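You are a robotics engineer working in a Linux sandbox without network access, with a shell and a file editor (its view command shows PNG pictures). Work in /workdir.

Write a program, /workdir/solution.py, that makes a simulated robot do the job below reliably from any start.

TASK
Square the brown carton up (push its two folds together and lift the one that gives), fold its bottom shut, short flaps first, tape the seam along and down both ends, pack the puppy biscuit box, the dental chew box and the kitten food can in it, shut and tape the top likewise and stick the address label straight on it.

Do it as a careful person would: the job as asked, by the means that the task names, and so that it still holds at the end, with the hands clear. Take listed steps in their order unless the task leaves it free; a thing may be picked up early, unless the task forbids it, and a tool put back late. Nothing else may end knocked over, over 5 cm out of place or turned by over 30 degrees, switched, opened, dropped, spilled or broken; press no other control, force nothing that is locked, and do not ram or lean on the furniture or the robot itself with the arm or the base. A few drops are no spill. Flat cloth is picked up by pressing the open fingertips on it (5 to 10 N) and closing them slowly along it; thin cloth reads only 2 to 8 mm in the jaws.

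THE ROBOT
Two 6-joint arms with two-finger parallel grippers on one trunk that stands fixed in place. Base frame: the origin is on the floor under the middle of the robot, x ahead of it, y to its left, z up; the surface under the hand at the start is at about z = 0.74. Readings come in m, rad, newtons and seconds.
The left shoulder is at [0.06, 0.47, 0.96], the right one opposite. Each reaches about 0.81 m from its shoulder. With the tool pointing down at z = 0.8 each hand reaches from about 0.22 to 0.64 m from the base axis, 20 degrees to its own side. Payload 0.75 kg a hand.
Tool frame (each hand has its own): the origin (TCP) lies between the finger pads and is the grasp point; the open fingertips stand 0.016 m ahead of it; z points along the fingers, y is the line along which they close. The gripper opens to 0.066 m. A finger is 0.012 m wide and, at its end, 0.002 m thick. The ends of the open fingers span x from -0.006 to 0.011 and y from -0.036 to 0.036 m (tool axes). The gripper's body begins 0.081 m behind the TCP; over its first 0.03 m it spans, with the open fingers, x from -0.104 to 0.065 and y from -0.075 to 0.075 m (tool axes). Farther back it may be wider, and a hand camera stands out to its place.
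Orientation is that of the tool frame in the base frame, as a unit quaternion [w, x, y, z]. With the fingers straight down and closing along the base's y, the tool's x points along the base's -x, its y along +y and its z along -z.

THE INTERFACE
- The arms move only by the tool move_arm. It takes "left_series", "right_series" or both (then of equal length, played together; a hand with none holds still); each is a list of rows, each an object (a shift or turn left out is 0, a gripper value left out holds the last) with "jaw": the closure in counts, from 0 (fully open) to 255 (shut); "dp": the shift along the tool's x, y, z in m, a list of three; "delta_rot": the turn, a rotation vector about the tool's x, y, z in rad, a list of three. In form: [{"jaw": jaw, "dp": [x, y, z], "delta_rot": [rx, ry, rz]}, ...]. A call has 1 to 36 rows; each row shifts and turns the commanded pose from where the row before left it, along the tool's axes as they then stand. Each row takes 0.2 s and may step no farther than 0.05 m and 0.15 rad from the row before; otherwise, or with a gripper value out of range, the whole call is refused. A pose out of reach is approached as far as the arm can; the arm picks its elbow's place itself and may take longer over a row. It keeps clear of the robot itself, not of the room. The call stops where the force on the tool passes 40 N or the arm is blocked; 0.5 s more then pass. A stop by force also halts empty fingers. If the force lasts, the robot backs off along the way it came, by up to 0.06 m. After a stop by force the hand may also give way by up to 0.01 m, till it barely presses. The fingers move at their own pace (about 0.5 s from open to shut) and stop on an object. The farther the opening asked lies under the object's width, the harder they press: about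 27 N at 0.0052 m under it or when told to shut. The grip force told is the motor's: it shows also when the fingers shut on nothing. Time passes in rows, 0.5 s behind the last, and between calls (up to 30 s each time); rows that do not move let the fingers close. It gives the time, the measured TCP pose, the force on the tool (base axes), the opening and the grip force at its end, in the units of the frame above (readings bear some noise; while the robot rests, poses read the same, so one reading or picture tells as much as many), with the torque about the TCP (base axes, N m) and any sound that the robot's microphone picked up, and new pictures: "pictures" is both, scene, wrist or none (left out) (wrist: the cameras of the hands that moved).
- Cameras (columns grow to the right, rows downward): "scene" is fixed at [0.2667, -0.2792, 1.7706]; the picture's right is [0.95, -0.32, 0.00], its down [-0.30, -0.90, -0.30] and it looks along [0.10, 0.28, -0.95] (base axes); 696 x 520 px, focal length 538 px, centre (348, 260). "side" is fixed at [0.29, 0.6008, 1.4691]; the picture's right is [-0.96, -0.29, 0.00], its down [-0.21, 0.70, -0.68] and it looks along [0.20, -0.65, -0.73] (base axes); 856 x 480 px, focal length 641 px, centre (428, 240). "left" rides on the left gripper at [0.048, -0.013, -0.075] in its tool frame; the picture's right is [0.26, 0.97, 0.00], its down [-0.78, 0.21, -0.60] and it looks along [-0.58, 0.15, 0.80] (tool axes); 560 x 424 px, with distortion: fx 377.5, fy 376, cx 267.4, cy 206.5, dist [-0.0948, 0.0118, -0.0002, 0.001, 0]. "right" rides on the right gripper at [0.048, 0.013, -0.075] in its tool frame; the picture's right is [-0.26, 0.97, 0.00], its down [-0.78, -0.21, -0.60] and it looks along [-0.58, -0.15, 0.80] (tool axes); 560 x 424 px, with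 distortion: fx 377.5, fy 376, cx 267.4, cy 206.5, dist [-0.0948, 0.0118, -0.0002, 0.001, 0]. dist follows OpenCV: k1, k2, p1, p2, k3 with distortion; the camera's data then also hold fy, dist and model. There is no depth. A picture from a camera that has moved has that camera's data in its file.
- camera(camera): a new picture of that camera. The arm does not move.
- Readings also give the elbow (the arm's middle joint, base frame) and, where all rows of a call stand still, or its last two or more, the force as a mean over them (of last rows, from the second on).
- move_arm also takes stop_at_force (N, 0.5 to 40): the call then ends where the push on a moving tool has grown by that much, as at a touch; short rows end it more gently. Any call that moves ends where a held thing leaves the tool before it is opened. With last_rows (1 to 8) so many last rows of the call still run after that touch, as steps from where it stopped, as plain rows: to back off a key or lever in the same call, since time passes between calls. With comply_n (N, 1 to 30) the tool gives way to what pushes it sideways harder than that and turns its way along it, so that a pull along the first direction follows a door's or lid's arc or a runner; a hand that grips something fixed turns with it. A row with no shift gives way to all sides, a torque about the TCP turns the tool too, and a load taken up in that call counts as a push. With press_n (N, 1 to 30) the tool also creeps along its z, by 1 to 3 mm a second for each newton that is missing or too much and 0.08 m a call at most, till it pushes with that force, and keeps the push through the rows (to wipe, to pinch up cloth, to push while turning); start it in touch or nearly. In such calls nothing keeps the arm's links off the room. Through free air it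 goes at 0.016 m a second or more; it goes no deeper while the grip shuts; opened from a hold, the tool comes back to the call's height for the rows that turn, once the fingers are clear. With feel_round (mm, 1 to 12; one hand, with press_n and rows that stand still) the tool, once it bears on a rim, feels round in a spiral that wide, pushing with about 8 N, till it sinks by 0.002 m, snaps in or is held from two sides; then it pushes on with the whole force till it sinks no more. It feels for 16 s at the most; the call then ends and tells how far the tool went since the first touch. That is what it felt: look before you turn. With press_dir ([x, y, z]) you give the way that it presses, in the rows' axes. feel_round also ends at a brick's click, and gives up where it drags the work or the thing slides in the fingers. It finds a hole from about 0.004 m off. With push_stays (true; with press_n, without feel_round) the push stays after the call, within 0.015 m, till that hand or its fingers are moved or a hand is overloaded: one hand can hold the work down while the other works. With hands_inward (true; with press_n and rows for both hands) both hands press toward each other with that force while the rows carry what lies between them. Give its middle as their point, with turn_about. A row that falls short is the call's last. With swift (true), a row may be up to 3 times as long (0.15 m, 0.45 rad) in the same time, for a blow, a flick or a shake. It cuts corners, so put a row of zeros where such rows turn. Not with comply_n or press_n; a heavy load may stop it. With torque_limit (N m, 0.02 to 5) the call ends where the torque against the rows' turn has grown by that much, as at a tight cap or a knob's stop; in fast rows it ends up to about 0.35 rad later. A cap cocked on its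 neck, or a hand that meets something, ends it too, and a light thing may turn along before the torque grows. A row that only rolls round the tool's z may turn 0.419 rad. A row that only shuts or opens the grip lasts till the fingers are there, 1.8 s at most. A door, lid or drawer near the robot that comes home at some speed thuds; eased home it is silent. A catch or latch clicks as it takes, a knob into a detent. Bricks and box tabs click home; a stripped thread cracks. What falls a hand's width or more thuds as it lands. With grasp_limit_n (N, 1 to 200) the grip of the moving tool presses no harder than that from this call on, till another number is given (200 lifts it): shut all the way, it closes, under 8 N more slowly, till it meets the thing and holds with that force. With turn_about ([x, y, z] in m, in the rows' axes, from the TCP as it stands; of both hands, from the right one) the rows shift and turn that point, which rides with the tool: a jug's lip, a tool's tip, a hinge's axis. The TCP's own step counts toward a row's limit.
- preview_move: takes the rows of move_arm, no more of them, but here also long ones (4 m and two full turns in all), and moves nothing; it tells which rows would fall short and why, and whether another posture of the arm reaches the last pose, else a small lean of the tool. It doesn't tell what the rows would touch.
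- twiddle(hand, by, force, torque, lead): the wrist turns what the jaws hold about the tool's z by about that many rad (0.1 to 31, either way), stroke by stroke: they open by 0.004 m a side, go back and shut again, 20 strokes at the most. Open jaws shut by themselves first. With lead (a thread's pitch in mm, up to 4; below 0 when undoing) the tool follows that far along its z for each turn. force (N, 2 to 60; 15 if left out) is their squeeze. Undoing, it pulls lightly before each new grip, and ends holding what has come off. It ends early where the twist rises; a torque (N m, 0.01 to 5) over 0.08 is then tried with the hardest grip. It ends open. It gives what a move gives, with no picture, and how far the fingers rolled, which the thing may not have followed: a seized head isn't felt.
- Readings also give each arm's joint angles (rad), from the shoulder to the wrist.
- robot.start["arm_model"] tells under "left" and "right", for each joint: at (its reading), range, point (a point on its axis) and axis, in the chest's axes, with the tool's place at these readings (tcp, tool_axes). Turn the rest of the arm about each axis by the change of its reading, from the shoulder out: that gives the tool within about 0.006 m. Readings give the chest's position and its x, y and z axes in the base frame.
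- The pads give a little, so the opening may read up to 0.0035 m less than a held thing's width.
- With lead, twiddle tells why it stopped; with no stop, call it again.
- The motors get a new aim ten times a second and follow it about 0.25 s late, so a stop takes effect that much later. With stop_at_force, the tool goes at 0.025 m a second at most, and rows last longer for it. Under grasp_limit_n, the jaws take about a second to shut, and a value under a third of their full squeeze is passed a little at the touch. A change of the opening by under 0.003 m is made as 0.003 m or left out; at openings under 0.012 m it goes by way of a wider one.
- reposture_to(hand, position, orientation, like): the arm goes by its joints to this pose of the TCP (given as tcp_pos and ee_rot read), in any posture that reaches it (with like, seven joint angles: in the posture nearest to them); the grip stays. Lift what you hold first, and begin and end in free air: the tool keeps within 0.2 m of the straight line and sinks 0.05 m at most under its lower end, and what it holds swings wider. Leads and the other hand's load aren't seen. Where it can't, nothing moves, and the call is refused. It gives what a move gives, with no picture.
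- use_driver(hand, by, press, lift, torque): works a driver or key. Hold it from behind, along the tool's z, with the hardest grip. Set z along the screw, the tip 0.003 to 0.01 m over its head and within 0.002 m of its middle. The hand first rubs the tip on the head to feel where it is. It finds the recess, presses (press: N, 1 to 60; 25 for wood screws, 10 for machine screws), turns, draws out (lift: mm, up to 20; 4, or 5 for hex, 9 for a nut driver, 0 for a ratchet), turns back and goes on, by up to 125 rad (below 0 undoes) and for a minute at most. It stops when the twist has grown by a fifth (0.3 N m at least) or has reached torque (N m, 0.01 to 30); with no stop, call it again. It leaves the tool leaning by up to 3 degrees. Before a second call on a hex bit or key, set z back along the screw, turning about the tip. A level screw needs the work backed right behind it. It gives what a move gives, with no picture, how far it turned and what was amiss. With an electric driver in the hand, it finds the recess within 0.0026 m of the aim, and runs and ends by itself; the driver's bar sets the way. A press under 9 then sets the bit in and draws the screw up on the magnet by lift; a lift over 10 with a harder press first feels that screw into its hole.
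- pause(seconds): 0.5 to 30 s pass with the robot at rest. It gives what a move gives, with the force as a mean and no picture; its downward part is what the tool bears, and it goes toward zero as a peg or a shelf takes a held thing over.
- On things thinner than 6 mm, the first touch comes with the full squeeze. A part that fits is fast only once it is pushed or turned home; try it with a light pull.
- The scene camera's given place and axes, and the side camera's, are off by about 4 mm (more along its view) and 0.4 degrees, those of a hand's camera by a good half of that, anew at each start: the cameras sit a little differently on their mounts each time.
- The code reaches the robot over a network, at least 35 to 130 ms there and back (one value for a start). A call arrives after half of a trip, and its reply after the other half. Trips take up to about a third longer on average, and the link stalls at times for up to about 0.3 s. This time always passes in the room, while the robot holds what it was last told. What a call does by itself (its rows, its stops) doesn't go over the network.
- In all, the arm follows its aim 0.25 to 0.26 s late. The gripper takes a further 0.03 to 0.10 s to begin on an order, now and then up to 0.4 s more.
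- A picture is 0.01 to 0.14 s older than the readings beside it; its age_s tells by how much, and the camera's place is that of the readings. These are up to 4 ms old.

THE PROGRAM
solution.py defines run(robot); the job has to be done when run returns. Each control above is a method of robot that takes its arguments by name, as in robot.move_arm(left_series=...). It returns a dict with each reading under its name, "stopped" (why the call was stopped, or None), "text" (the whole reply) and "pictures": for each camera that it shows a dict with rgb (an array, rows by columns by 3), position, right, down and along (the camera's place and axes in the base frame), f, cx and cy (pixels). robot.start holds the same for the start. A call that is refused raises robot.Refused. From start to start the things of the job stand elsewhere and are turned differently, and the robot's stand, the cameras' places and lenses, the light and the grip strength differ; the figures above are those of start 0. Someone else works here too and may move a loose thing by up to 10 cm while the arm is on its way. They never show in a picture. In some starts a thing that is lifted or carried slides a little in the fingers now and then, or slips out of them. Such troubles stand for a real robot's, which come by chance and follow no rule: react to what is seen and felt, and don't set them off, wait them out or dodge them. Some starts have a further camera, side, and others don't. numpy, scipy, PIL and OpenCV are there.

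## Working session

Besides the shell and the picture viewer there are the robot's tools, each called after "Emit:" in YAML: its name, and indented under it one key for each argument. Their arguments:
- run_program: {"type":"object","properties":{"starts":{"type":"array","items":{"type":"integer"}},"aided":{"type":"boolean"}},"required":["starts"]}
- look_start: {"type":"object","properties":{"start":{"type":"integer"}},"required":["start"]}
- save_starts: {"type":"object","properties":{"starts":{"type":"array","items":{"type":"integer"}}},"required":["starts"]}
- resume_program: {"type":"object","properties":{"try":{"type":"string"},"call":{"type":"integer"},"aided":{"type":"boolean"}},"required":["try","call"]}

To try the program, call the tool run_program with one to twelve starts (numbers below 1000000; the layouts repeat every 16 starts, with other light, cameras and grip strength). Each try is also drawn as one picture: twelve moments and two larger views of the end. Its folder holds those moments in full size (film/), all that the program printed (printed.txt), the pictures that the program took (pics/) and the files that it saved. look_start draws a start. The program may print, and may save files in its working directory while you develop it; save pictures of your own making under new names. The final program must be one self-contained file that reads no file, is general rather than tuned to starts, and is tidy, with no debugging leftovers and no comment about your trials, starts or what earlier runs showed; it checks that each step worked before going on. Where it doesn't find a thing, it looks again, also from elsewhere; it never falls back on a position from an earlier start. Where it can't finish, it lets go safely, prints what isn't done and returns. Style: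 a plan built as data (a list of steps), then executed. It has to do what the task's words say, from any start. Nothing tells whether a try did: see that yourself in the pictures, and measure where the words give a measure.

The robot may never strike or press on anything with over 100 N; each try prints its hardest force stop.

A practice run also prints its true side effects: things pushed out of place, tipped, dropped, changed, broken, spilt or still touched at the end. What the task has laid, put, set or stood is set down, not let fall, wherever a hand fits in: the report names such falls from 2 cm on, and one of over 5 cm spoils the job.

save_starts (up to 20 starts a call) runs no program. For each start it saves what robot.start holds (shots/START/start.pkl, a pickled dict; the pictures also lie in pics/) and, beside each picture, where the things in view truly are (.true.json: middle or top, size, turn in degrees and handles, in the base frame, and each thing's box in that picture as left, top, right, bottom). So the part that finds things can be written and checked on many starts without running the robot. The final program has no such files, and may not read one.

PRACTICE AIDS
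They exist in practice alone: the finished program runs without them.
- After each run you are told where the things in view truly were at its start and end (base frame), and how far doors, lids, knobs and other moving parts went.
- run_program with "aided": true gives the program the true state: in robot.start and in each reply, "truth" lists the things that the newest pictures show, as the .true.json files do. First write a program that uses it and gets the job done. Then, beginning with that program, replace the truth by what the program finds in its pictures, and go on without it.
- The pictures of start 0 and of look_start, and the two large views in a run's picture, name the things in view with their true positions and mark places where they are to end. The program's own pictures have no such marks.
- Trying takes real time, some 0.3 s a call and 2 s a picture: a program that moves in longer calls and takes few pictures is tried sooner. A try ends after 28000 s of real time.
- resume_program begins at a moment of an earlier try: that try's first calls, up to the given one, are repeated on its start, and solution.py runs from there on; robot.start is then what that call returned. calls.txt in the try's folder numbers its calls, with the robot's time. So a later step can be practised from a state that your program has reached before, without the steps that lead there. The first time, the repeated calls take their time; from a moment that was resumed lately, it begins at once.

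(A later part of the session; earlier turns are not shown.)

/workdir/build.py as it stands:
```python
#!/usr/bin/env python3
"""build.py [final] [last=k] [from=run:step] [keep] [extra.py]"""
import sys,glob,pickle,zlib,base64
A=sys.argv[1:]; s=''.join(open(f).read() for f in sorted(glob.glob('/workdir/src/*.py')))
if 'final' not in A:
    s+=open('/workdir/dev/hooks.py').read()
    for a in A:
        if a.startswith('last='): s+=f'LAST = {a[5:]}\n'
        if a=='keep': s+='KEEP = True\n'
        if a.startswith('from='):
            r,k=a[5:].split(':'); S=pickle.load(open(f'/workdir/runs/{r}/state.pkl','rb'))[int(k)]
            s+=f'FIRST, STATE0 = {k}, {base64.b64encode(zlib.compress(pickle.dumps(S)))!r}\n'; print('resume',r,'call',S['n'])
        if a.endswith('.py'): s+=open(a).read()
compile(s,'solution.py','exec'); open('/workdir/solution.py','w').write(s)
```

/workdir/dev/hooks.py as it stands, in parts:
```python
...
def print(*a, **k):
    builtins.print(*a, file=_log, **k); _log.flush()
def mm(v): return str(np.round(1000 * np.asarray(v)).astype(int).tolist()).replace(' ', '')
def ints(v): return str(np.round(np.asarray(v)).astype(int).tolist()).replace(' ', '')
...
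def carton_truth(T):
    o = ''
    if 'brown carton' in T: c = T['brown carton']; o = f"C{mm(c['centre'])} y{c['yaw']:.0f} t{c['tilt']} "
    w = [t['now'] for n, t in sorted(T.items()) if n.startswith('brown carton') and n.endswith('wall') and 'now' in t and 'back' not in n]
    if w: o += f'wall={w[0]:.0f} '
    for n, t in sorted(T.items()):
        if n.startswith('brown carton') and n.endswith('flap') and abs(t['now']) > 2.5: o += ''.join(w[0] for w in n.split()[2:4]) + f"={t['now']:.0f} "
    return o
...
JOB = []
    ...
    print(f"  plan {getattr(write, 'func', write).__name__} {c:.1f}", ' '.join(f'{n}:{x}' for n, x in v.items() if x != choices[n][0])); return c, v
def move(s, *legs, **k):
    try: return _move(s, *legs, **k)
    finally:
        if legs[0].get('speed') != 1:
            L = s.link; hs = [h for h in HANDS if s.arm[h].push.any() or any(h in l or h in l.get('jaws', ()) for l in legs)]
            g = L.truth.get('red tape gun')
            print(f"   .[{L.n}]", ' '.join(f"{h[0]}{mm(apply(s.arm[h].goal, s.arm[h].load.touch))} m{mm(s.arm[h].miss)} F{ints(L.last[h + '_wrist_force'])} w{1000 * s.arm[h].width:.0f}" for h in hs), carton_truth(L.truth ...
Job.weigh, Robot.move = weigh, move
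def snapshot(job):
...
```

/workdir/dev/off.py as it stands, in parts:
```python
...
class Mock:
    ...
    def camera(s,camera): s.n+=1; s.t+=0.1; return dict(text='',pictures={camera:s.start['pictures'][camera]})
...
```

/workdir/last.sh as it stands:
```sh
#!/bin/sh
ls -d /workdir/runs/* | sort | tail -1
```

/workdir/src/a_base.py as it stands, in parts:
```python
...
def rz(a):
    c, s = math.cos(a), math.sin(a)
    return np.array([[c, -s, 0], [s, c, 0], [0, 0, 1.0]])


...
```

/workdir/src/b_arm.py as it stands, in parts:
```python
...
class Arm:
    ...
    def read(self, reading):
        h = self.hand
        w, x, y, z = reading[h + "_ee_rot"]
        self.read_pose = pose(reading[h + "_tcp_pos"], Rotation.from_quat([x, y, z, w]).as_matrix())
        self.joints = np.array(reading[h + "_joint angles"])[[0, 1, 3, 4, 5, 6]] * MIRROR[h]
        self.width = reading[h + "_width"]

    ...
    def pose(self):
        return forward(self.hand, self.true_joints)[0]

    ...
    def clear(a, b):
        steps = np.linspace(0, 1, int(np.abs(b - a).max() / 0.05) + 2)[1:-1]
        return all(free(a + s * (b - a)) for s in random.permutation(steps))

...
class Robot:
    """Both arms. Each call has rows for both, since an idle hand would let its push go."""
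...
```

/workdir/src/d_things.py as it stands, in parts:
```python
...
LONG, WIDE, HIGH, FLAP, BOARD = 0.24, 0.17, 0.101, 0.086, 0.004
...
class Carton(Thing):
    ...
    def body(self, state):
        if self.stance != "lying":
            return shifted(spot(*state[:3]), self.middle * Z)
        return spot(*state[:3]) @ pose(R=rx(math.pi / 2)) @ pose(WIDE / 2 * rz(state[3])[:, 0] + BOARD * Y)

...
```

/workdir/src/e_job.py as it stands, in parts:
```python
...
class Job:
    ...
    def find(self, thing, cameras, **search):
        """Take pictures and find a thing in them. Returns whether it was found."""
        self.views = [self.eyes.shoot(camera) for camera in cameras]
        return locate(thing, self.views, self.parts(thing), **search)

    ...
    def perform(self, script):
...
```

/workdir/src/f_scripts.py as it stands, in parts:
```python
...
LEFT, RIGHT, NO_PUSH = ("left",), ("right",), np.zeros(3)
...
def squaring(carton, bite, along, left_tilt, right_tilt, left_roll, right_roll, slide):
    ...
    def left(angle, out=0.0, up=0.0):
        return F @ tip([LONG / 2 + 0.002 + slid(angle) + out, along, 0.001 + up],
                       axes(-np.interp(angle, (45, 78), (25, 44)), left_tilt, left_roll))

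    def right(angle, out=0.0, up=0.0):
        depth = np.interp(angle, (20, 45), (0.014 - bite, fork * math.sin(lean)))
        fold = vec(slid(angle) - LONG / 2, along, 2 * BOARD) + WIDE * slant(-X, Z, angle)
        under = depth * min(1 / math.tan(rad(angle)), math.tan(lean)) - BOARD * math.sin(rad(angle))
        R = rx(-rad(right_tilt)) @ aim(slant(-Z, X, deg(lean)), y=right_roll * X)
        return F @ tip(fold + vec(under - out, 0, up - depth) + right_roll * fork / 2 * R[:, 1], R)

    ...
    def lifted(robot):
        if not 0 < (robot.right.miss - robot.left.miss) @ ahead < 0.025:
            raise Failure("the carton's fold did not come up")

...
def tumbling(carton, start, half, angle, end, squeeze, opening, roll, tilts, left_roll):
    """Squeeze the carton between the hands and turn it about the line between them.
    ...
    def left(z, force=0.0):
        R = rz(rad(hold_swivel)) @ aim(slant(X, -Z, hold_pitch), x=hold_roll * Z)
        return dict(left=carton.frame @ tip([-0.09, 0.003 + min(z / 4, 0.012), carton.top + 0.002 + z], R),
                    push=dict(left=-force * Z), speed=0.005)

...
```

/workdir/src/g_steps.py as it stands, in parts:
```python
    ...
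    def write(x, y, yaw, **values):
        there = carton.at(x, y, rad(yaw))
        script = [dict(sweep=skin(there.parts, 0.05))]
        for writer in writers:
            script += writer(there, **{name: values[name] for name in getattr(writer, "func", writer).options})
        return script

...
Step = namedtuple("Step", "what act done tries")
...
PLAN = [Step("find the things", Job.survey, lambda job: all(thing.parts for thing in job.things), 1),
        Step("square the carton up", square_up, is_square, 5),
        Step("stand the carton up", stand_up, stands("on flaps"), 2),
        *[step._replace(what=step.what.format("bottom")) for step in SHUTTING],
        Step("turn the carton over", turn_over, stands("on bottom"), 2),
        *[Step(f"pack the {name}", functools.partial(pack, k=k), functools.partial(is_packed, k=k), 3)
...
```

```bash
cd /workdir; for s in 0 2 3 7; do echo == $s; sed -n '/STEP 1/,$p' runs/091_start$s/log.txt | cut -c1-210; done
```

```text
== 0
STEP 1 square the carton up [30] t=56.0
  plan squaring 0.5 along:0.035 right_tilt:15 left_roll:-1 slide:0.09
  see[33] brown carton q0.69/1 [462,-110] [91,178,0,0,0,0] err[3,3,0] 0.6 | C[460,-113,742] y-90 t0 wall=2 
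   .[34] l[426,21,761] m[1,1,-1] F[0,0,2] w0 r[428,-389,776] m[0,0,0] F[1,0,1] w40 C[460,-113,742] y-90 t0 wall=2  
   .[35] l[426,20,741] m[-2,2,1] F[-5,7,9] w0 r[428,-391,748] m[-3,0,1] F[-12,-4,20] w39 C[460,-113,742] y-90 t0 wall=2  
   .[36] l[426,20,741] m[-1,1,1] F[-5,7,7] w0 r[428,-391,748] m[-3,0,1] F[-10,-1,15] w39 C[460,-113,742] y-90 t0 wall=2  
   .[37] l[426,12,741] m[4,-3,0] F[0,10,2] w0 r[428,-357,831] m[7,-3,5] F[1,-9,0] w41 C[464,-113,742] y-89 t0 wall=29  
   .[38] l[426,24,743] m[4,-3,3] F[4,-3,-2] w0 r[428,-392,758] m[4,-1,2] F[3,1,-2] w40 C[463,-112,742] y-89 t0 wall=2  
Trouble, trying to square the carton up: the carton's fold did not come up.
   .[39] l[430,20,806] m[1,0,2] F[1,0,-2] w0 r[433,-392,819] m[-1,0,-1] F[-1,0,-3] w40 C[463,-112,742] y-89 t0 wall=2  
  see[44] brown carton q0.70/1 [465,-110] [92,177,0,0,0,0] err[2,2,1] 0.6 | C[463,-112,742] y-89 t0 wall=2 
  plan squaring 0.5 along:0.035 right_tilt:15 left_roll:-1 slide:0.09
  see[47] brown carton q0.70/1 [465,-109] [91,177,0,0,0,0] err[2,3,1] 0.5 | C[463,-112,742] y-89 t0 wall=2 
   .[48] l[426,21,761] m[1,0,-1] F[1,0,2] w0 r[435,-388,774] m[0,0,-1] F[1,0,1] w40 C[463,-112,742] y-89 t0 wall=2  
   .[49] l[426,20,741] m[-1,1,0] F[-6,7,10] w0 r[435,-390,748] m[1,-1,2] F[-7,-2,14] w39 C[463,-112,742] y-89 t0 wall=2  
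   .[50] l[426,20,741] m[-2,0,1] F[-6,8,12] w0 r[435,-390,748] m[1,-1,2] F[2,1,-2] w40 C[463,-112,742] y-89 t0 wall=2  
   .[51] l[426,12,741] m[5,-2,1] F[-1,11,3] w0 r[434,-356,830] m[2,-3,4] F[0,-9,0] w41 C[466,-112,742] y-89 t0 wall=28  
   .[52] l[426,24,743] m[3,-2,2] F[4,-4,-2] w0 r[435,-391,756] m[-1,1,3] F[1,0,-3] w40 C[465,-110,742] y-89 t0 wall=2  
Trouble, trying to square the carton up: the carton's fold did not come up.
   .[53] l[429,22,805] m[0,0,2] F[1,-1,-2] w0 r[434,-390,819] m[0,-1,1] F[-1,0,-3] w40 C[465,-110,742] y-89 t0 wall=2  
  see[58] brown carton q0.69/1 [467,-109] [92,178,0,0,0,0] err[2,1,1] 0.7 | C[465,-110,742] y-89 t0 wall=2 
  plan squaring 0.5 along:0.035 right_tilt:15 left_roll:-1 slide:0.09
  see[61] brown carton q0.69/1 [466,-108] [92,177,0,0,0,0] err[1,2,1] 0.6 | C[465,-110,742] y-89 t0 wall=2 
   .[62] l[427,22,761] m[-2,-1,-2] F[-1,1,1] w0 r[436,-388,777] m[0,3,1] F[1,0,1] w40 C[465,-110,742] y-89 t0 wall=2  
   .[63] l[427,21,741] m[-1,0,1] F[-5,6,8] w0 r[437,-390,748] m[-1,-3,1] F[-10,-3,20] w39 C[465,-110,742] y-89 t0 wall=2  
   .[64] l[427,21,741] m[-1,0,1] F[-7,7,10] w0 r[437,-390,748] m[1,-2,2] F[0,0,-1] w40 C[465,-110,742] y-89 t0 wall=2  
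   .[65] l[427,13,741] m[4,-3,1] F[-3,11,4] w0 r[436,-356,832] m[3,-1,5] F[1,-8,1] w41 C[467,-111,742] y-89 t0 wall=30  
   .[68] l[427,20,942] m[4,0,2] F[2,-1,-1] w0 r[435,-331,969] m[0,2,3] F[0,0,-2] w40 C[471,-235,768] y-83 t13 wall=79 rb=-3  
  see[73] brown carton q0.48/3 [390,-272] [88,75,0,0,0,0] err[-1,-12,-54] -0.5 | C[391,-260,796] y-92 t27 wall=77 
  plan squaring 0.0 
  see[76] brown carton q0.50/5 [406,-260] [97,109,0,0,0,0] err[3,0,0] 1.8 | C[405,-261,742] y-85 t0 wall=72 
  plan squaring 0.3 along:0.035 slide:0
  see[79] brown carton q0.57/4 [409,-260] [95,107,0,0,0,0] err[5,2,1] 0.5 | C[405,-261,742] y-85 t0 wall=72 
   .[80] l[362,-133,761] m[0,-2,0] F[-3,4,2] w0 r[390,-423,923] m[1,-1,0] F[0,0,1] w40 C[405,-261,742] y-85 t0 wall=72  
   .[81] l[362,-134,741] m[1,0,0] F[-4,8,9] w0 C[405,-261,742] y-85 t0 wall=72  
   .[82] l[362,-134,741] m[1,-1,0] F[-1,2,5] w0 C[405,-261,742] y-85 t0 wall=72  
   .[85] l[353,-45,942] m[-2,0,4] F[1,-2,-1] w0 r[387,-395,970] m[0,0,3] F[0,-1,-2] w40 C[403,-267,742] y-85 t0 wall=85  
  see[90] brown carton q0.63/1 [406,-267] [95,94,0,0,0,0] err[3,0,0] 0.5 | C[403,-267,742] y-85 t0 wall=85 
STEP 2 stand the carton up [90] t=192.7
  plan standing_up 0.0 
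   .[92] l[393,-135,844] m[-1,-2,-2] F[-2,3,0] w0 r[420,-412,844] m[-1,-2,-1] F[-2,1,2] w50 C[403,-267,742] y-85 t0 wall=85  
   .[93] l[395,-150,844] m[-1,-2,0] F[-2,8,1] w0 r[418,-397,844] m[1,1,2] F[2,-7,-3] w50 C[403,-267,742] y-85 t0 wall=85  
   .[94] l[415,-36,875] m[5,-1,1] F[-1,5,1] w0 r[415,-284,875] m[-2,1,-2] F[-2,-3,1] w50 C[322,-149,888] y-90 t92 wall=82  
   .[95] l[415,-16,875] m[3,-2,3] F[3,-3,-2] w0 r[415,-304,875] m[-1,-1,-1] F[-3,1,2] w50 C[319,-150,876] y-89 t90 wall=82  
   .[96] l[415,4,975] m[0,-2,2] F[2,-2,-1] w0 r[415,-324,975] m[0,-2,0] F[0,0,-2] w50 C[319,-150,876] y-89 t90 wall=82  
  see[101] brown carton q0.69/1 [407,-159] [-88,81,2,2,1,-1] err[1,1,1] 0.7 | C[319,-150,876] y-89 t90 wall=82 
ALL DONE
END [101] t=219.3
== 2
STEP 1 square the carton up [30] t=55.1
  plan squaring 3.1 along:0.035 right_tilt:15
  see[33] brown carton q0.52/3 [408,-154] [86,178,0,0,0,0] err[-8,-5,0] -1.8 | C[412,-149,742] y-92 t0 wall=2 
   .[34] l[381,-21,761] m[-1,1,-2] F[0,0,1] w0 r[352,-429,776] m[-2,2,-1] F[0,0,0] w40 C[412,-149,742] y-92 t0 wall=2  
   .[35] l[381,-22,741] m[1,-3,6] F[-3,2,8] w0 r[352,-431,748] m[-1,-1,1] F[-6,-1,10] w40 C[412,-149,742] y-92 t0 wall=2  
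   .[36] l[381,-22,741] m[-3,2,6] F[2,-4,-2] w0 r[352,-431,748] m[-1,-1,1] F[-7,-3,11] w40 C[412,-149,742] y-92 t0 wall=2  
   .[37] l[381,-30,741] m[-2,0,1] F[-2,9,1] w0 r[354,-398,831] m[4,-1,4] F[-1,-8,1] w41 C[415,-149,743] y-92 t0 wall=30  
   .[40] l[379,-53,942] m[1,1,9] F[2,-2,0] w0 r[354,-403,969] m[3,0,2] F[1,0,-2] w40 C[417,-301,742] y-93 t0 wall=80  
  see[45] brown carton q0.73/1 [410,-303] [87,102,0,0,0,0] err[-8,-3,0] -0.2 | C[417,-301,742] y-93 t0 wall=78 
  plan squaring 4.0 along:0.035 left_tilt:15 slide:0
  see[48] brown carton q0.48/3 [404,-304] [87,102,0,0,0,0] err[-13,-3,0] -0.2 | C[417,-301,742] y-93 t0 wall=78 
   .[49] l[377,-171,761] m[-1,0,0] F[-2,4,1] w0 r[361,-447,927] m[0,1,-1] F[0,0,2] w40 C[417,-301,742] y-93 t0 wall=78  
   .[50] l[377,-172,741] m[-1,1,-4] F[-4,8,6] w0 C[417,-301,742] y-93 t0 wall=78  
   .[51] l[377,-172,741] m[1,-1,-3] F[-4,7,8] w0 C[417,-301,742] y-93 t0 wall=78  
   .[54] l[356,-81,938] m[0,2,1] F[1,-2,0] w0 r[362,-433,970] m[1,-1,3] F[0,0,-2] w40 C[417,-302,742] y-93 t0 wall=84  
  see[59] brown carton q0.73/1 [409,-306] [86,96,0,0,0,0] err[-8,-4,0] -0.5 | C[417,-302,742] y-93 t0 wall=83 
  plan squaring 0.0 
  see[62] brown carton q0.59/1 [411,-307] [87,96,0,0,0,0] err[-6,-4,1] -0.4 | C[417,-302,742] y-93 t0 wall=83 
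   .[63] l[337,-156,1028] m[0,-2,0] F[-1,4,-1] w0 r[403,-437,930] m[-1,0,0] F[1,0,1] w40 C[417,-302,742] y-93 t0 wall=83  
   .[64]  C[417,-302,742] y-93 t0 wall=83  
   .[66] r[403,-439,970] m[2,0,2] F[0,1,-2] w40 C[418,-305,742] y-93 t0 wall=87  
  see[71] brown carton q0.73/1 [410,-310] [87,92,0,0,0,0] err[-8,-4,0] -0.2 | C[418,-305,742] y-93 t0 wall=87 
STEP 2 stand the carton up [71] t=163.2
  plan standing_up 1.2 left_tilt:20 right_tilt:15
   .[73] l[418,-174,844] m[0,2,-1] F[-4,5,2] w0 r[402,-451,844] m[1,1,1] F[-1,0,0] w50 C[418,-305,742] y-93 t0 wall=87  
   .[74] l[417,-189,844] m[0,-1,0] F[-2,7,1] w0 r[403,-436,844] m[0,1,0] F[1,-7,-2] w50 C[418,-305,742] y-93 t0 wall=88  
   .[75] l[415,-36,875] m[-12,-8,1] F[-2,1,1] w0 r[415,-284,875] m[0,8,23] F[-7,-4,28] w46 C[390,-282,744] y-99 t2 wall=135  
   .[76] l[415,-16,875] m[0,-2,4] F[3,-3,-1] w0 r[415,-304,875] m[3,0,5] F[0,-2,4] w49 C[390,-280,742] y-99 t0 wall=135  
   .[77] l[415,4,975] m[-1,-2,3] F[-1,0,-2] w0 r[415,-324,975] m[-2,3,0] F[-1,0,-3] w50 C[392,-276,742] y-98 t0 wall=96  
  see[82] brown carton q0.44/5 NOT FOUND C[392,-276,742] y-98 t0 wall=91 
  see[87] brown carton q0.36/5 NOT FOUND C[392,-276,742] y-98 t0 wall=91 
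  see[92] brown carton q0.48/5 [337,-271] [-98,88,-89,-19,10,103] err[2,-6,48] 0.3 | C[392,-276,742] y-98 t0 wall=91 
ALL DONE
END [92] t=197.9
== 3
STEP 1 square the carton up [30] t=56.0
  plan squaring 0.4 left_tilt:15 slide:0.09
  see[33] brown carton q0.60/1 [364,-192] [92,178,0,0,0,0] err[-9,-3,0] 0.1 | C[373,-189,742] y-88 t0 wall=2 
   .[34] l[359,-61,761] m[-1,1,-1] F[0,1,2] w0 r[374,-470,776] m[0,0,0] F[1,0,1] w40 C[373,-189,742] y-88 t0 wall=2  
   .[35] l[359,-62,741] m[-1,1,-1] F[-2,4,6] w0 r[374,-472,748] m[-2,1,1] F[-4,0,13] w39 C[373,-189,742] y-88 t0 wall=2  
   .[36] l[359,-62,741] m[-1,1,-1] F[-6,10,11] w0 r[374,-472,748] m[0,0,3] F[-2,0,1] w40 C[373,-189,742] y-88 t0 wall=2  
   .[37] l[360,-70,741] m[3,-3,-2] F[-2,11,2] w0 r[373,-438,831] m[3,-3,5] F[0,-9,1] w42 C[373,-192,742] y-88 t0 wall=29  
   .[40] l[333,-63,938] m[4,-2,2] F[1,-2,-2] w0 r[372,-413,970] m[0,0,4] F[0,0,-2] w40 C[378,-354,742] y-88 t0 wall=89  
  see[45] brown carton q0.69/1 [366,-357] [91,90,0,0,0,0] err[-12,-2,0] -0.8 | C[378,-354,742] y-88 t0 wall=89 
STEP 2 stand the carton up [45] t=109.3
  plan standing_up 0.7 left_tilt:20
   .[47] l[363,-218,844] m[0,-1,0] F[-2,4,2] w0 r[369,-496,844] m[0,0,1] F[1,0,1] w50 C[378,-354,742] y-88 t0 wall=89  
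   .[48] l[363,-233,844] m[-3,-3,0] F[-1,5,1] w0 r[369,-481,844] m[1,2,0] F[1,-5,-3] w50 C[377,-345,742] y-88 t0 wall=84  
   .[49] l[415,-36,875] m[-8,-12,3] F[-1,0,2] w0 r[415,-284,875] m[-6,12,-1] F[-3,-1,2] w50 C[379,-246,742] y-73 t0 wall=134  
   .[50] l[415,-16,875] m[3,-5,4] F[3,-2,-1] w0 r[415,-304,875] m[0,3,-1] F[-2,1,1] w50 C[379,-246,742] y-73 t0 wall=133  
   .[51] l[415,4,975] m[1,-4,3] F[0,0,-2] w0 r[415,-324,975] m[0,3,0] F[0,0,-2] w50 C[378,-245,742] y-73 t0 wall=90  
  see[56] brown carton q0.36/5 NOT FOUND C[378,-245,742] y-73 t0 wall=84 
  see[61] brown carton q0.38/5 NOT FOUND C[378,-245,742] y-73 t0 wall=84 
  see[66] brown carton q0.35/5 NOT FOUND C[378,-245,742] y-73 t0 wall=84 
Trouble, trying to stand the carton up: the brown carton is not to be seen.
   .[67] l[238,-61,1230] m[-1,-2,1] F[-1,4,-3] w66 r[288,-190,1267] m[1,1,-1] F[-2,-3,-5] w66 C[378,-245,742] y-73 t0 wall=84  
Could not recover: the right arm finds no free way.
NOT DONE stand the carton up
END [67] t=147.8
== 7
STEP 1 square the carton up [30] t=56.1
  plan squaring 0.4 along:0.035 left_roll:-1 slide:0.09
  see[33] brown carton q0.64/1 [446,-115] [85,178,0,0,0,0] err[3,-2,0] 1.3 | C[444,-113,742] y-96 t0 wall=2 
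   .[34] l[422,19,761] m[-1,1,-1] F[-1,1,2] w0 r[388,-389,776] m[-2,1,0] F[0,0,1] w40 C[444,-113,742] y-96 t0 wall=2  
   .[35] l[422,18,741] m[1,0,1] F[-2,4,7] w0 r[388,-391,748] m[0,1,3] F[-8,-2,21] w39 C[444,-113,742] y-96 t0 wall=2  
   .[36] l[422,18,741] m[1,0,1] F[5,-4,1] w0 r[388,-391,748] m[0,0,4] F[1,1,-1] w40 C[444,-113,742] y-96 t0 wall=2  
   .[37] l[421,10,741] m[0,-1,1] F[1,8,4] w0 r[391,-358,831] m[2,-3,5] F[-1,-8,-1] w41 C[445,-114,742] y-95 t0 wall=29  
   .[38] l[422,22,743] m[0,-1,5] F[4,-4,-3] w0 r[388,-392,758] m[0,0,5] F[2,0,-1] w40 C[443,-114,742] y-95 t0 wall=3  
Trouble, trying to square the carton up: the carton's fold did not come up.
   .[39] l[423,21,808] m[2,0,2] F[0,0,-2] w0 r[388,-392,823] m[0,-1,1] F[0,0,-3] w40 C[443,-114,742] y-95 t0 wall=3  
  see[44] brown carton q0.73/1 [442,-114] [85,176,0,0,0,0] err[-1,0,2] -0.1 | C[443,-114,742] y-95 t0 wall=3 
  plan squaring 0.4 along:0.035 left_roll:-1 slide:0.09
  see[47] brown carton q0.63/1 [444,-116] [86,177,0,0,0,0] err[2,-2,1] 0.6 | C[443,-114,742] y-95 t0 wall=3 
   .[48] l[419,18,761] m[-1,0,1] F[0,0,2] w0 r[388,-390,774] m[-2,0,-2] F[0,-1,1] w40 C[443,-114,742] y-95 t0 wall=3  
   .[49] l[419,17,741] m[-2,2,0] F[-3,4,7] w0 r[388,-392,748] m[0,1,3] F[-8,-3,18] w39 C[443,-114,742] y-95 t0 wall=3  
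   .[50] l[419,17,741] m[-1,1,1] F[-4,7,9] w0 r[388,-392,748] m[0,1,4] F[-2,2,2] w39 C[443,-114,742] y-95 t0 wall=3  
   .[51] l[418,9,741] m[3,-1,1] F[2,9,2] w0 r[390,-359,830] m[3,0,5] F[-2,-6,-1] w41 C[445,-116,742] y-95 t0 wall=31  
   .[54] l[419,16,942] m[6,-3,8] F[1,-1,-2] w0 r[392,-334,970] m[1,-1,3] F[1,0,-1] w40 C[435,-212,742] y-96 t0 wall=76  
  see[59] brown carton q0.64/1 [432,-221] [85,101,0,0,0,0] err[-2,-5,1] 0.5 | C[435,-212,742] y-96 t0 wall=76 
  plan squaring 0.6 along:0.035 left_roll:-1 slide:0
  see[62] brown carton q0.60/1 [436,-215] [84,104,0,0,0,0] err[1,-2,0] 0.2 | C[435,-212,742] y-96 t0 wall=76 
   .[63] l[414,-81,761] m[-1,1,1] F[-4,4,2] w0 r[385,-361,926] m[-1,-1,-1] F[0,0,2] w40 C[435,-212,742] y-96 t0 wall=76  
   .[64] l[414,-82,741] m[0,1,2] F[-7,9,11] w0 C[435,-212,742] y-96 t0 wall=76  
   .[65] l[414,-82,741] m[0,1,2] F[-1,2,0] w0 C[435,-212,742] y-96 t0 wall=76  
   .[68] l[423,7,942] m[1,-3,10] F[1,-1,-2] w0 r[387,-342,970] m[-1,0,1] F[0,1,-2] w40 C[434,-222,742] y-96 t0 wall=86  
  see[73] brown carton q0.72/1 [432,-224] [84,94,0,0,0,0] err[-1,-1,0] 0.3 | C[434,-222,742] y-96 t0 wall=86 
STEP 2 stand the carton up [73] t=160.9
  plan standing_up 0.0 left_tilt:20
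   .[75] l[445,-92,844] m[-1,2,-1] F[-3,3,1] w0 r[418,-368,844] m[-2,0,0] F[-2,0,2] w50 C[434,-222,742] y-96 t0 wall=86  
   .[76] l[444,-107,844] m[1,0,1] F[-1,8,0] w0 r[419,-353,844] m[0,0,-2] F[-2,-7,0] w50 C[434,-222,742] y-96 t0 wall=85  
   .[77] l[415,-36,875] m[-10,-7,4] F[-1,2,2] w0 r[415,-284,875] m[-4,8,-1] F[-2,0,2] w50 C[425,-191,742] y-99 t0 wall=135  
   .[78] l[415,-16,875] m[1,0,7] F[3,-3,-1] w0 r[415,-304,875] m[0,-1,-2] F[-1,1,1] w50 C[425,-191,742] y-99 t0 wall=134  
   .[79] l[415,4,975] m[-4,1,3] F[-1,0,-1] w0 r[415,-324,975] m[0,0,0] F[-1,1,-2] w50 C[425,-191,742] y-99 t0 wall=91  
  see[84] brown carton q0.39/5 NOT FOUND C[425,-191,742] y-99 t0 wall=88 
  see[89] brown carton q0.37/5 NOT FOUND C[425,-191,742] y-99 t0 wall=88 
  see[94] brown carton q0.46/5 [374,-185] [-101,92,38,-88,51,91] err[-8,2,48] -1.6 | C[425,-191,742] y-99 t0 wall=88 
ALL DONE
END [94] t=194.2
```

```bash
cd /workdir; sed -i 's/if not 0 < (robot.right.miss - robot.left.miss) @ ahead < 0.025/if not -0.008 < (robot.right.miss - robot.left.miss) @ ahead < 0.02/' src/f_scripts.py
python3 - <<'E'
s=open('/workdir/dev/hooks.py').read()
s=s.replace('''def move(s, *legs, **k):
    try:''','''SPLIT = SNAP = False
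def move(s, *legs, **k):
    if SPLIT and len(legs) > 1: return all([move(s, l, **k) for l in legs])
    try:''')
s=s.replace('''carton_truth(L.truth), ','.join(L.sounds)); L.sounds.clear()''','''carton_truth(L.truth), ','.join(L.sounds)); L.sounds.clear()
            if SNAP: L.camera(camera=JOB[0].eyes.fixed[-1])''')
open('/workdir/dev/hooks.py','w').write(s)
s=open('/workdir/build.py').read()
s=s.replace("        if a=='keep': s+='KEEP = True\\n'\n","        if a in ('keep','split','snap'): s+=a.upper()+' = True\\n'\n")
open('/workdir/build.py','w').write(s)
E
./build.py from=091_start7:2 last=2 split snap; grep -n "" runs/091_start7/calls.txt | sed -n '70,78p'
```

```text
resume 091_start7 call 73
70:70 161.0 s camera
71:71 161.2 s camera
72:72 161.3 s camera
73:73 161.4 s camera
74:74 166.2 s move_arm
75:75 167.6 s move_arm
76:76 169.5 s move_arm
77:77 176.6 s move_arm
78:78 177.8 s move_arm
```

Emit:
resume_program:
  try: "091_start7"
  call: 73
  aided: true

```text
start 7: the program ran to its end; ended at 206 s after 46 calls; force stops 0; side effects: none; picture: runs/092_start7/film.png
truly, at the start (base frame, m): brown carton middle [0.444, -0.113, 0.742], turned -96.0 degrees; puppy biscuit box middle [0.48, 0.149, 0.759], turned 88.0 degrees; brown carton inside top [0.4, -0.109, 0.828], turned -96.0 degrees; dental chew box middle [0.335, 0.221, 0.756], turned 1.0 degrees; kitten food can middle [0.356, 0.087, 0.759], turned 114.0 degrees; address label middle [0.595, 0.13, 0.815], turned -105.0 degrees; blue ball middle [0.389, 0.301, 0.762], turned -90.0 degrees; orange ball middle [0.327, 0.301, 0.762], turned -90.0 degrees; brown carton front bottom flap middle [0.351, -0.104, 0.742], turned to 0.0 degrees (shut 90.0, open 0.0);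 brown carton left bottom flap middle [0.358, -0.069, 0.749], turned to 0.0 degrees (shut 90.0, open 0.0); brown carton back bottom flap middle [0.335, -0.273, 0.752], turned to 0.0 degrees (shut 90.0, open 0.0); brown carton left wall middle [0.448, -0.078, 0.749], turned to 2.0 degrees (shut 90.0, open 0.0); yellow ball middle [0.389, 0.363, 0.762], turned -90.0 degrees; thumb nut middle [0.47, 0.27, 0.747], turned -90.0 degrees; green ball middle [0.327, 0.363, 0.762], turned -90.0 degrees; ball stand middle [0.358, 0.332, 0.744], turned -90.0 degrees
truly, at the end (base frame, m): brown carton middle [0.399, -0.297, 0.742], turned -105.0 degrees; puppy biscuit box middle [0.48, 0.149, 0.759], turned 88.0 degrees; dental chew box middle [0.335, 0.221, 0.756], turned 1.0 degrees; kitten food can middle [0.356, 0.087, 0.759], turned 114.0 degrees; address label middle [0.595, 0.13, 0.815], turned -105.0 degrees; brown carton back bottom flap middle [0.309, -0.269, 0.915], turned to 0.0 degrees (shut 90.0, open 0.0); brown carton back wall middle [0.4, -0.293, 0.915], turned to 88.6 degrees (shut 90.0, open 0.0); brown carton back top flap middle [0.491, -0.317, 0.915], turned to 0.2 degrees (shut 90.0, open 0.0); brown carton left bottom flap middle [0.343, -0.154, 0.829], turned to 0.0 degrees (shut 90.0, open 0.0)
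truly, parts that move: brown carton front bottom flap turns from 90 (shut) to 0 (open) degrees: 0 at the start, 0 to 0.8 on the way, 0.7 at the end; brown carton left bottom flap turns from 90 (shut) to 0 (open) degrees: 0 at the start, 0 to 0 on the way, 0 at the end; brown carton back bottom flap turns from 90 (shut) to 0 (open) degrees: 0 at the start, 0 to 0 on the way, 0 at the end; brown carton left wall turns from 90 (shut) to 0 (open) degrees: 2 at the start, 2 to 135 on the way, 91.4 at the end; brown carton right wall turns from 90 (shut) to 0 (open) degrees: 2 at the start, 2 to 135 on the way, 91.4 at the end; brown carton right bottom flap turns from 90 (shut) to 0 (open) degrees: -0 at the start, -0 to -0 on the way, -0 at the end; brown carton back wall turns from 90 (shut) to 0 (open) degrees: 178 at the start, 45 to 178 on the way, 88.6 at the end; brown carton right top flap turns from 90 (shut) to 0 (open) degrees: -0 at the start, -0 to -0 on the way, 0 at the end
```

```bash
cd /workdir; d=$(./last.sh); cut -c1-200 $d/log.txt; ls $d/pics | tr '\n' ' '; cat mont.py; ./mont.py v/m.png 4 0.45 $(ls $d/pics/*side.png | sed -n '3,10p')
```

```text
STEP 2 stand the carton up [73] t=0
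  plan standing_up 0.0 left_tilt:20
   .[75] l[445,-92,844] m[-1,2,0] F[-4,4,2] w0 r[418,-368,844] m[-2,-1,0] F[-3,0,2] w50 C[434,-222,742] y-96 t0 wall=86  
   .[77] l[444,-107,844] m[1,1,1] F[-4,4,2] w0 r[419,-353,844] m[0,-1,-1] F[1,0,-1] w50 C[434,-222,742] y-96 t0 wall=85  
   .[79] l[444,-107,844] m[2,0,1] F[-3,11,2] w0 r[419,-353,844] m[1,-1,-1] F[0,-8,2] w50 C[434,-222,742] y-96 t0 wall=85  
   .[81] l[444,-107,927] m[-17,-9,5] F[0,0,-2] w0 r[419,-353,927] m[-3,3,-2] F[2,-2,-2] w50 C[434,-213,749] y-95 t3 wall=82  
   .[83] l[439,-95,927] m[-17,-9,6] F[4,-4,-2] w0 r[418,-342,927] m[0,3,5] F[0,-1,8] w50 C[435,-212,742] y-95 t0 wall=87  
   .[85] l[434,-83,927] m[-16,-10,6] F[4,-4,-2] w0 r[418,-330,927] m[5,2,11] F[3,-1,12] w50 C[434,-211,742] y-95 t0 wall=91  
   .[87] l[429,-71,927] m[-15,-10,5] F[4,-3,-2] w0 r[417,-319,927] m[8,2,15] F[4,0,16] w49 C[431,-212,742] y-97 t0 wall=96  
   .[89] l[425,-59,927] m[-14,-9,8] F[4,-3,-2] w0 r[416,-307,927] m[4,7,13] F[3,1,13] w48 C[421,-220,742] y-100 t0 wall=105  
   .[91] l[420,-48,927] m[-13,-9,6] F[3,-4,-1] w0 r[416,-296,927] m[0,6,3] F[1,0,2] w50 C[407,-238,742] y-103 t0 wall=116  
   .[93] l[415,-36,927] m[-11,-8,6] F[4,-3,-2] w0 r[415,-284,927] m[-4,5,-1] F[-2,0,1] w50 C[404,-236,742] y-103 t0 wall=118  
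   .[95] l[415,-36,875] m[-12,-8,3] F[-1,1,3] w0 r[415,-284,875] m[-6,8,20] F[-11,-4,28] w45 C[393,-269,742] y-104 t0 wall=135  
   .[97] l[415,-16,875] m[-1,1,2] F[3,-3,-2] w0 r[415,-304,875] m[0,11,20] F[-4,7,25] w46 C[399,-286,742] y-105 t0 wall=135  
   .[99] l[415,4,975] m[-2,2,3] F[0,0,-2] w0 r[415,-324,975] m[-2,0,-1] F[0,1,-1] w50 C[399,-297,742] y-105 t0 wall=99  
  see[105] brown carton q0.29/5 NOT FOUND C[399,-297,742] y-105 t0 wall=91 
  see[110] brown carton q0.42/5 NOT FOUND C[399,-297,742] y-105 t0 wall=91 
  see[115] brown carton q0.41/5 NOT FOUND C[399,-297,742] y-105 t0 wall=91 
Trouble, trying to stand the carton up: the brown carton is not to be seen.
   .[116]  C[399,-297,742] y-105 t0 wall=91  
   .[118] l[236,-58,1230] m[-2,-1,0] F[0,4,-3] w66 r[288,-190,1265] m[-1,0,-3] F[-3,-2,-4] w66 C[399,-297,742] y-105 t0  
Could not recover: the right arm finds no free way.
NOT DONE stand the carton up
END [119] t=206.0
093_side.json 093_side.png 096_side.json 096_side.png 099_side.json 099_side.png 101_side.json 101_side.png 103_side.json 103_side.png 105_side.json 105_side.png 107_side.json 107_side.png 109_side.json 109_side.png 112_side.json 112_side.png 114_side.json 114_side.png 116_side.json 116_side.png 118_side.json 118_side.png 120_side.json 120_side.png 122_side.json 122_side.png 125_left.json 125_left.png 126_right.json 126_right.png 127_scene.json 127_scene.png 128_side.json 128_side.png 130_left.json 130_left.png 131_right.json 131_right.png 132_scene.json 132_scene.png 133_side.json 133_side.png 135_left.json 135_left.png 136_right.json 136_right.png 137_scene.json 137_scene.png 138_side.json 138_side.png 140_side.json 140_side.png 142_side.json 142_side.png #!/usr/bin/env python3
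"""mont.py out.png cols scale files... : labelled contact sheet"""
import sys,os
from PIL import Image, ImageDraw
out,cols,sc=sys.argv[1],int(sys.argv[2]),float(sys.argv[3]); fs=sys.argv[4:]
ims=[]
for f in fs:
    crop=None
    if '@' in f: f,c=f.split('@'); crop=tuple(map(int,c.split(',')))
    im=Image.open(f).convert('RGB')
    if crop: im=im.crop(crop)
    im=im.resize((int(im.width*sc),int(im.height*sc)),Image.LANCZOS)
    d=ImageDraw.Draw(im); d.rectangle((0,0,150,12),fill='black'); d.text((2,0),f.split('/')[-3][-9:]+' '+os.path.basename(f)[:-4] if f.count('/')>1 else os.path.basename(f),fill='yellow'); ims.append(im)
w=max(i.width for i in ims); h=max(i.height for i in ims); rows=(len(ims)+cols-1)//cols
W=Image.new('RGB',(w*cols,h*rows))
for k,i in enumerate(ims): W.paste(i,((k%cols)*w,(k//cols)*h))
W.save(out)
```

View /workdir/v/m.png

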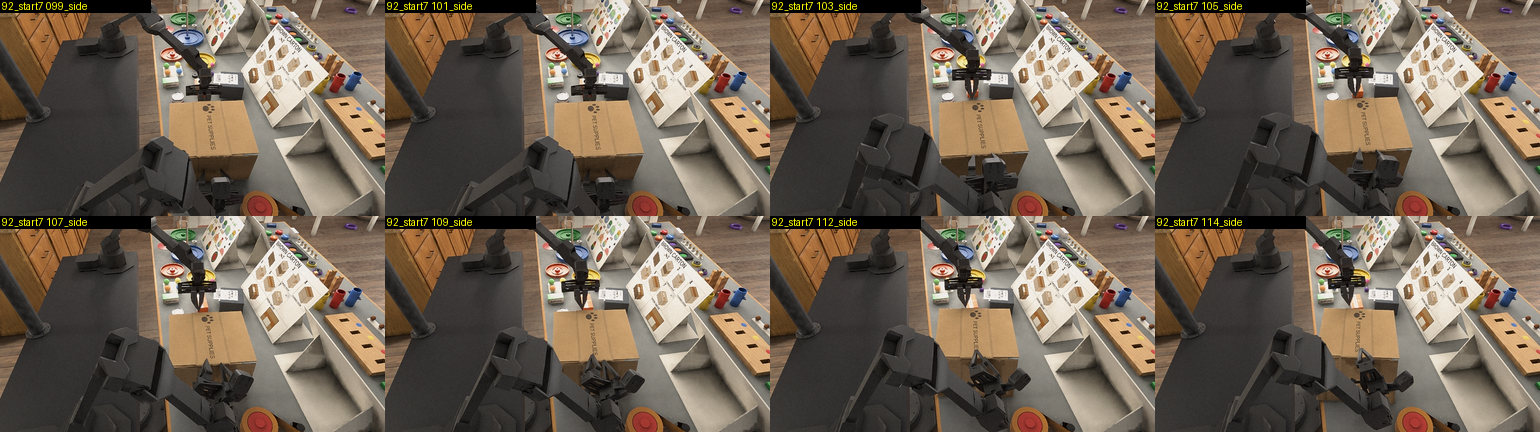

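```bash
cd /workdir; cat > dev/x2.py <<'E'


def trial(job):
    carton, robot = job.carton, job.robot; link = robot.link
    Robot.move = _move
    first = True
    for squeeze, tilt, lroll in [(5, 20, 0), (5, 10, 0), (8, 20, 0), (12, 20, 0), (5, 20, 90), (5, 20, -90), (5, 30, 0), (8, 30, 40)]:
        start = pose(carton.body(carton.state)[:3, 3] + 0.015 * Z, rz(carton.state[2] - math.pi / 2))
        s = tumbling(carton, start, LONG / 2 + BOARD, math.pi / 2, start, squeeze, 0.05, 0, (tilt, 8, 0), lroll)
        try: job.perform(s[:4])
        except Failure as e: print(e); continue
        o = f'{squeeze} {tilt} {lroll}: '
        def rep():
            L = link.last; return f"\n     l{mm(robot.left.miss)} F{ints(L['left_wrist_force'])} r{mm(robot.right.miss)} F{ints(L['right_wrist_force'])} " + carton_truth(link.truth)
        o += rep()
        for dz in (0.012, 0.024, -0.036):
            robot.move(dict(left=dz * Z, right=dz * Z, speed=0.012)); o += rep()
        print(o)
        job.perform([dict(s[1], push=dict(left=NO_PUSH, right=NO_PUSH), may_stop=True, speed=0.008)])
        job.find(carton, job.eyes.fixed)
PLAN[2:] = [Step('trial', trial, lambda job: True, 1)]
E
./build.py from=091_start7:2 last=2 dev/x2.py
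```

```text
resume 091_start7 call 73
```

Emit:
resume_program:
  try: "091_start7"
  call: 73
  aided: true

```text
start 7: the program ran to its end; ended at 236 s after 51 calls; force stops 1, the hardest at 40 N; side effects: none; picture: runs/093_start7/film.png
truly, at the start (base frame, m): brown carton middle [0.444, -0.113, 0.742], turned -96.0 degrees; puppy biscuit box middle [0.48, 0.149, 0.759], turned 88.0 degrees; brown carton inside top [0.4, -0.109, 0.828], turned -96.0 degrees; dental chew box middle [0.335, 0.221, 0.756], turned 1.0 degrees; kitten food can middle [0.356, 0.087, 0.759], turned 114.0 degrees; address label middle [0.595, 0.13, 0.815], turned -105.0 degrees; blue ball middle [0.389, 0.301, 0.762], turned -90.0 degrees; orange ball middle [0.327, 0.301, 0.762], turned -90.0 degrees; brown carton front bottom flap middle [0.351, -0.104, 0.742], turned to 0.0 degrees (shut 90.0, open 0.0); brown carton left bottom flap middle [0.358, -0.069, 0.749], turned to 0.0 degrees (shut 90.0, open 0.0); brown carton back bottom flap middle [0.335, -0.273, 0.752], turned to 0.0 degrees (shut 90.0, open 0.0); brown carton left wall middle [0.448, -0.078, 0.749], turned to 2.0 degrees (shut 90.0, open 0.0); yellow ball middle [0.389, 0.363, 0.762], turned -90.0 degrees; thumb nut middle [0.47, 0.27, 0.747], turned -90.0 degrees; green ball middle [0.327, 0.363, 0.762], turned -90.0 degrees; ball stand middle [0.358, 0.332, 0.744], turned -90.0 degrees
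truly, at the end (base frame, m): brown carton middle [0.45, -0.059, 0.742], turned -91.0 degrees; puppy biscuit box middle [0.463, 0.114, 0.759], turned 89.0 degrees; brown carton inside top [0.406, -0.058, 0.829], turned -91.0 degrees; dental chew box middle [0.335, 0.221, 0.756], turned 1.0 degrees; kitten food can middle [0.356, 0.092, 0.759], turned 112.0 degrees; address label middle [0.595, 0.13, 0.815], turned -105.0 degrees; brown carton back bottom flap middle [0.353, -0.212, 0.815], turned to 0.2 degrees (shut 90.0, open 0.0); brown carton back wall middle [0.446, -0.214, 0.815], turned to 156.0 degrees (shut 90.0, open 0.0); brown carton right bottom flap middle [0.355, -0.255, 0.776], turned to -0.0 degrees (shut 90.0, open 0.0); brown carton left bottom flap middle [0.361, -0.013, 0.78], turned to 0.3 degrees (shut 90.0, open 0.0); brown carton left wall middle [0.451, -0.016, 0.78], turned to 24.0 degrees (shut 90.0, open 0.0); brown carton right wall middle [0.445, -0.257, 0.777], turned to 24.0 degrees (shut 90.0, open 0.0); brown carton front bottom flap middle [0.356, -0.056, 0.742], turned to 0.4 degrees (shut 90.0, open 0.0); brown carton left top flap middle [0.541, -0.018, 0.78], turned to 0.1 degrees (shut 90.0, open 0.0); brown carton back top flap middle [0.54, -0.216, 0.815], turned to 0.1 degrees (shut 90.0, open 0.0); brown carton right top flap middle [0.535, -0.259, 0.776], turned to -0.0 degrees (shut 90.0, open 0.0)
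truly, parts that move: brown carton front bottom flap turns from 90 (shut) to 0 (open) degrees: 0 at the start, 0 to 0.8 on the way, 0.4 at the end; brown carton left bottom flap turns from 90 (shut) to 0 (open) degrees: 0 at the start, 0 to 0.3 on the way, 0.3 at the end; brown carton back bottom flap turns from 90 (shut) to 0 (open) degrees: 0 at the start, 0 to 0.2 on the way, 0.2 at the end; brown carton left wall turns from 90 (shut) to 0 (open) degrees: 2 at the start, 2 to 85.5 on the way, 24 at the end; brown carton back wall turns from 90 (shut) to 0 (open) degrees: 94.5 at the start, 94.5 to 162.8 on the way, 156 at the end; brown carton right bottom flap turns from 90 (shut) to 0 (open) degrees: -0 at the start, -0 to -0 on the way, -0 at the end; brown carton right wall turns from 90 (shut) to 0 (open) degrees: 85.5 at the start, 17.2 to 85.5 on the way, 24 at the end; brown carton back top flap turns from 90 (shut) to 0 (open) degrees: 0 at the start, 0 to 0.1 on the way, 0.1 at the end
```

```bash
cd /workdir; d=$(./last.sh); cut -c1-200 $d/log.txt
```

```text
STEP 2 trial [73] t=0
5 20 0: 
     l[1,0,0] F[-2,9,2] r[0,0,0] F[0,-6,1] C[434,-222,742] y-96 t0 wall=85 
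     l[-3,-4,9] F[5,-1,-3] r[0,-1,-2] F[2,-3,-3] C[434,-213,748] y-96 t3 wall=77 
     l[-12,-8,8] F[3,-3,-2] r[-1,3,-2] F[2,-1,-3] C[434,-208,760] y-96 t9 wall=69 
     l[-10,-7,11] F[-2,4,4] r[-2,3,-2] F[-2,-2,0] C[435,-177,749] y-96 t3 wall=56 
  see[82] brown carton q0.74/1 [434,-183] [84,117,0,0,0,0] err[0,-4,2] 0.1 | C[435,-176,742] y-96 t0 wall=61 
5 10 0: 
     l[5,2,-1] F[-1,8,2] r[0,-3,1] F[0,-7,-2] C[438,-176,742] y-97 t0 wall=62 
     l[-4,2,3] F[5,-1,-3] r[-1,-2,-1] F[2,-3,-3] C[430,-195,746] y-95 t2 wall=77 
     l[-5,1,2] F[4,0,-3] r[-2,-2,-2] F[1,-3,-3] C[426,-204,766] y-95 t2 wall=82 
     l[-7,-1,8] F[-2,6,4] r[-2,-1,0] F[-2,-3,3] C[428,-204,742] y-96 t0 wall=79 
  see[91] brown carton q0.74/1 [427,-206] [84,100,0,0,0,0] err[0,0,0] 0.5 | C[428,-204,742] y-96 t0 wall=79 
8 20 0: 
     l[2,-1,2] F[0,10,2] r[1,-1,1] F[0,-10,-2] C[428,-202,742] y-96 t0 wall=79 
     l[-9,-9,8] F[6,0,-1] r[-1,0,-1] F[1,-6,-3] C[429,-179,751] y-96 t4 wall=62 
     l[-10,-8,1] F[5,0,-4] r[-2,2,-1] F[1,-6,-3] C[428,-177,771] y-96 t6 wall=60 
     l[-19,-16,9] F[-3,4,3] r[-5,6,-2] F[-2,0,1] C[424,-144,754] y-96 t6 wall=40 
  see[100] brown carton q0.60/1 [428,-162] [84,125,0,0,0,0] err[-3,-22,8] -0.0 | C[431,-130,742] y-96 t0 wall=46 
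12 20 0: 
     l[-32,-25,9] F[-4,5,3] r[-7,17,0] F[1,-2,-3] C[409,-116,759] y-98 t8 wall=27 
     l[-20,-37,4] F[-3,4,2] r[-2,33,0] F[0,-1,-3] C[420,-131,771] y-93 t14 wall=24 
     l[-22,-40,7] F[4,-2,-1] r[0,32,0] F[1,-2,-3] C[416,-144,779] y-94 t18 wall=31 
     l[-23,-41,5] F[-4,4,2] r[-2,33,0] F[-3,-1,0] C[418,-116,766] y-96 t12 wall=18 
  see[109] brown carton q0.79/5 [457,-76] [85,150,0,0,0,0] err[0,0,-2] 0.9 | C[458,-75,746] y-96 t2 wall=26 
   MOVED [113] puppy biscuit box [484,142,758]->[489,125,769]
   MOVED [114] puppy biscuit box [489,125,769]->[465,115,759]
   TXT 116 stopped in row 3 (left hand): the force on the tool passed its limit at 40 N (the readings are from after the stop); the commanded pose is now the mea
Trouble, trying to trial: a move was stopped (stopped in row 3 (left hand): the force on the tool passed its limit at 40 N (the readings are from after the stop); the commanded pose is now the measure
  see[124] brown carton q0.71/1 [449,-61] [89,154,0,0,0,0] err[-1,-1,2] -0.2 | C[450,-59,742] y-91 t0 wall=24 
NOT DONE trial
END [124] t=235.6
```

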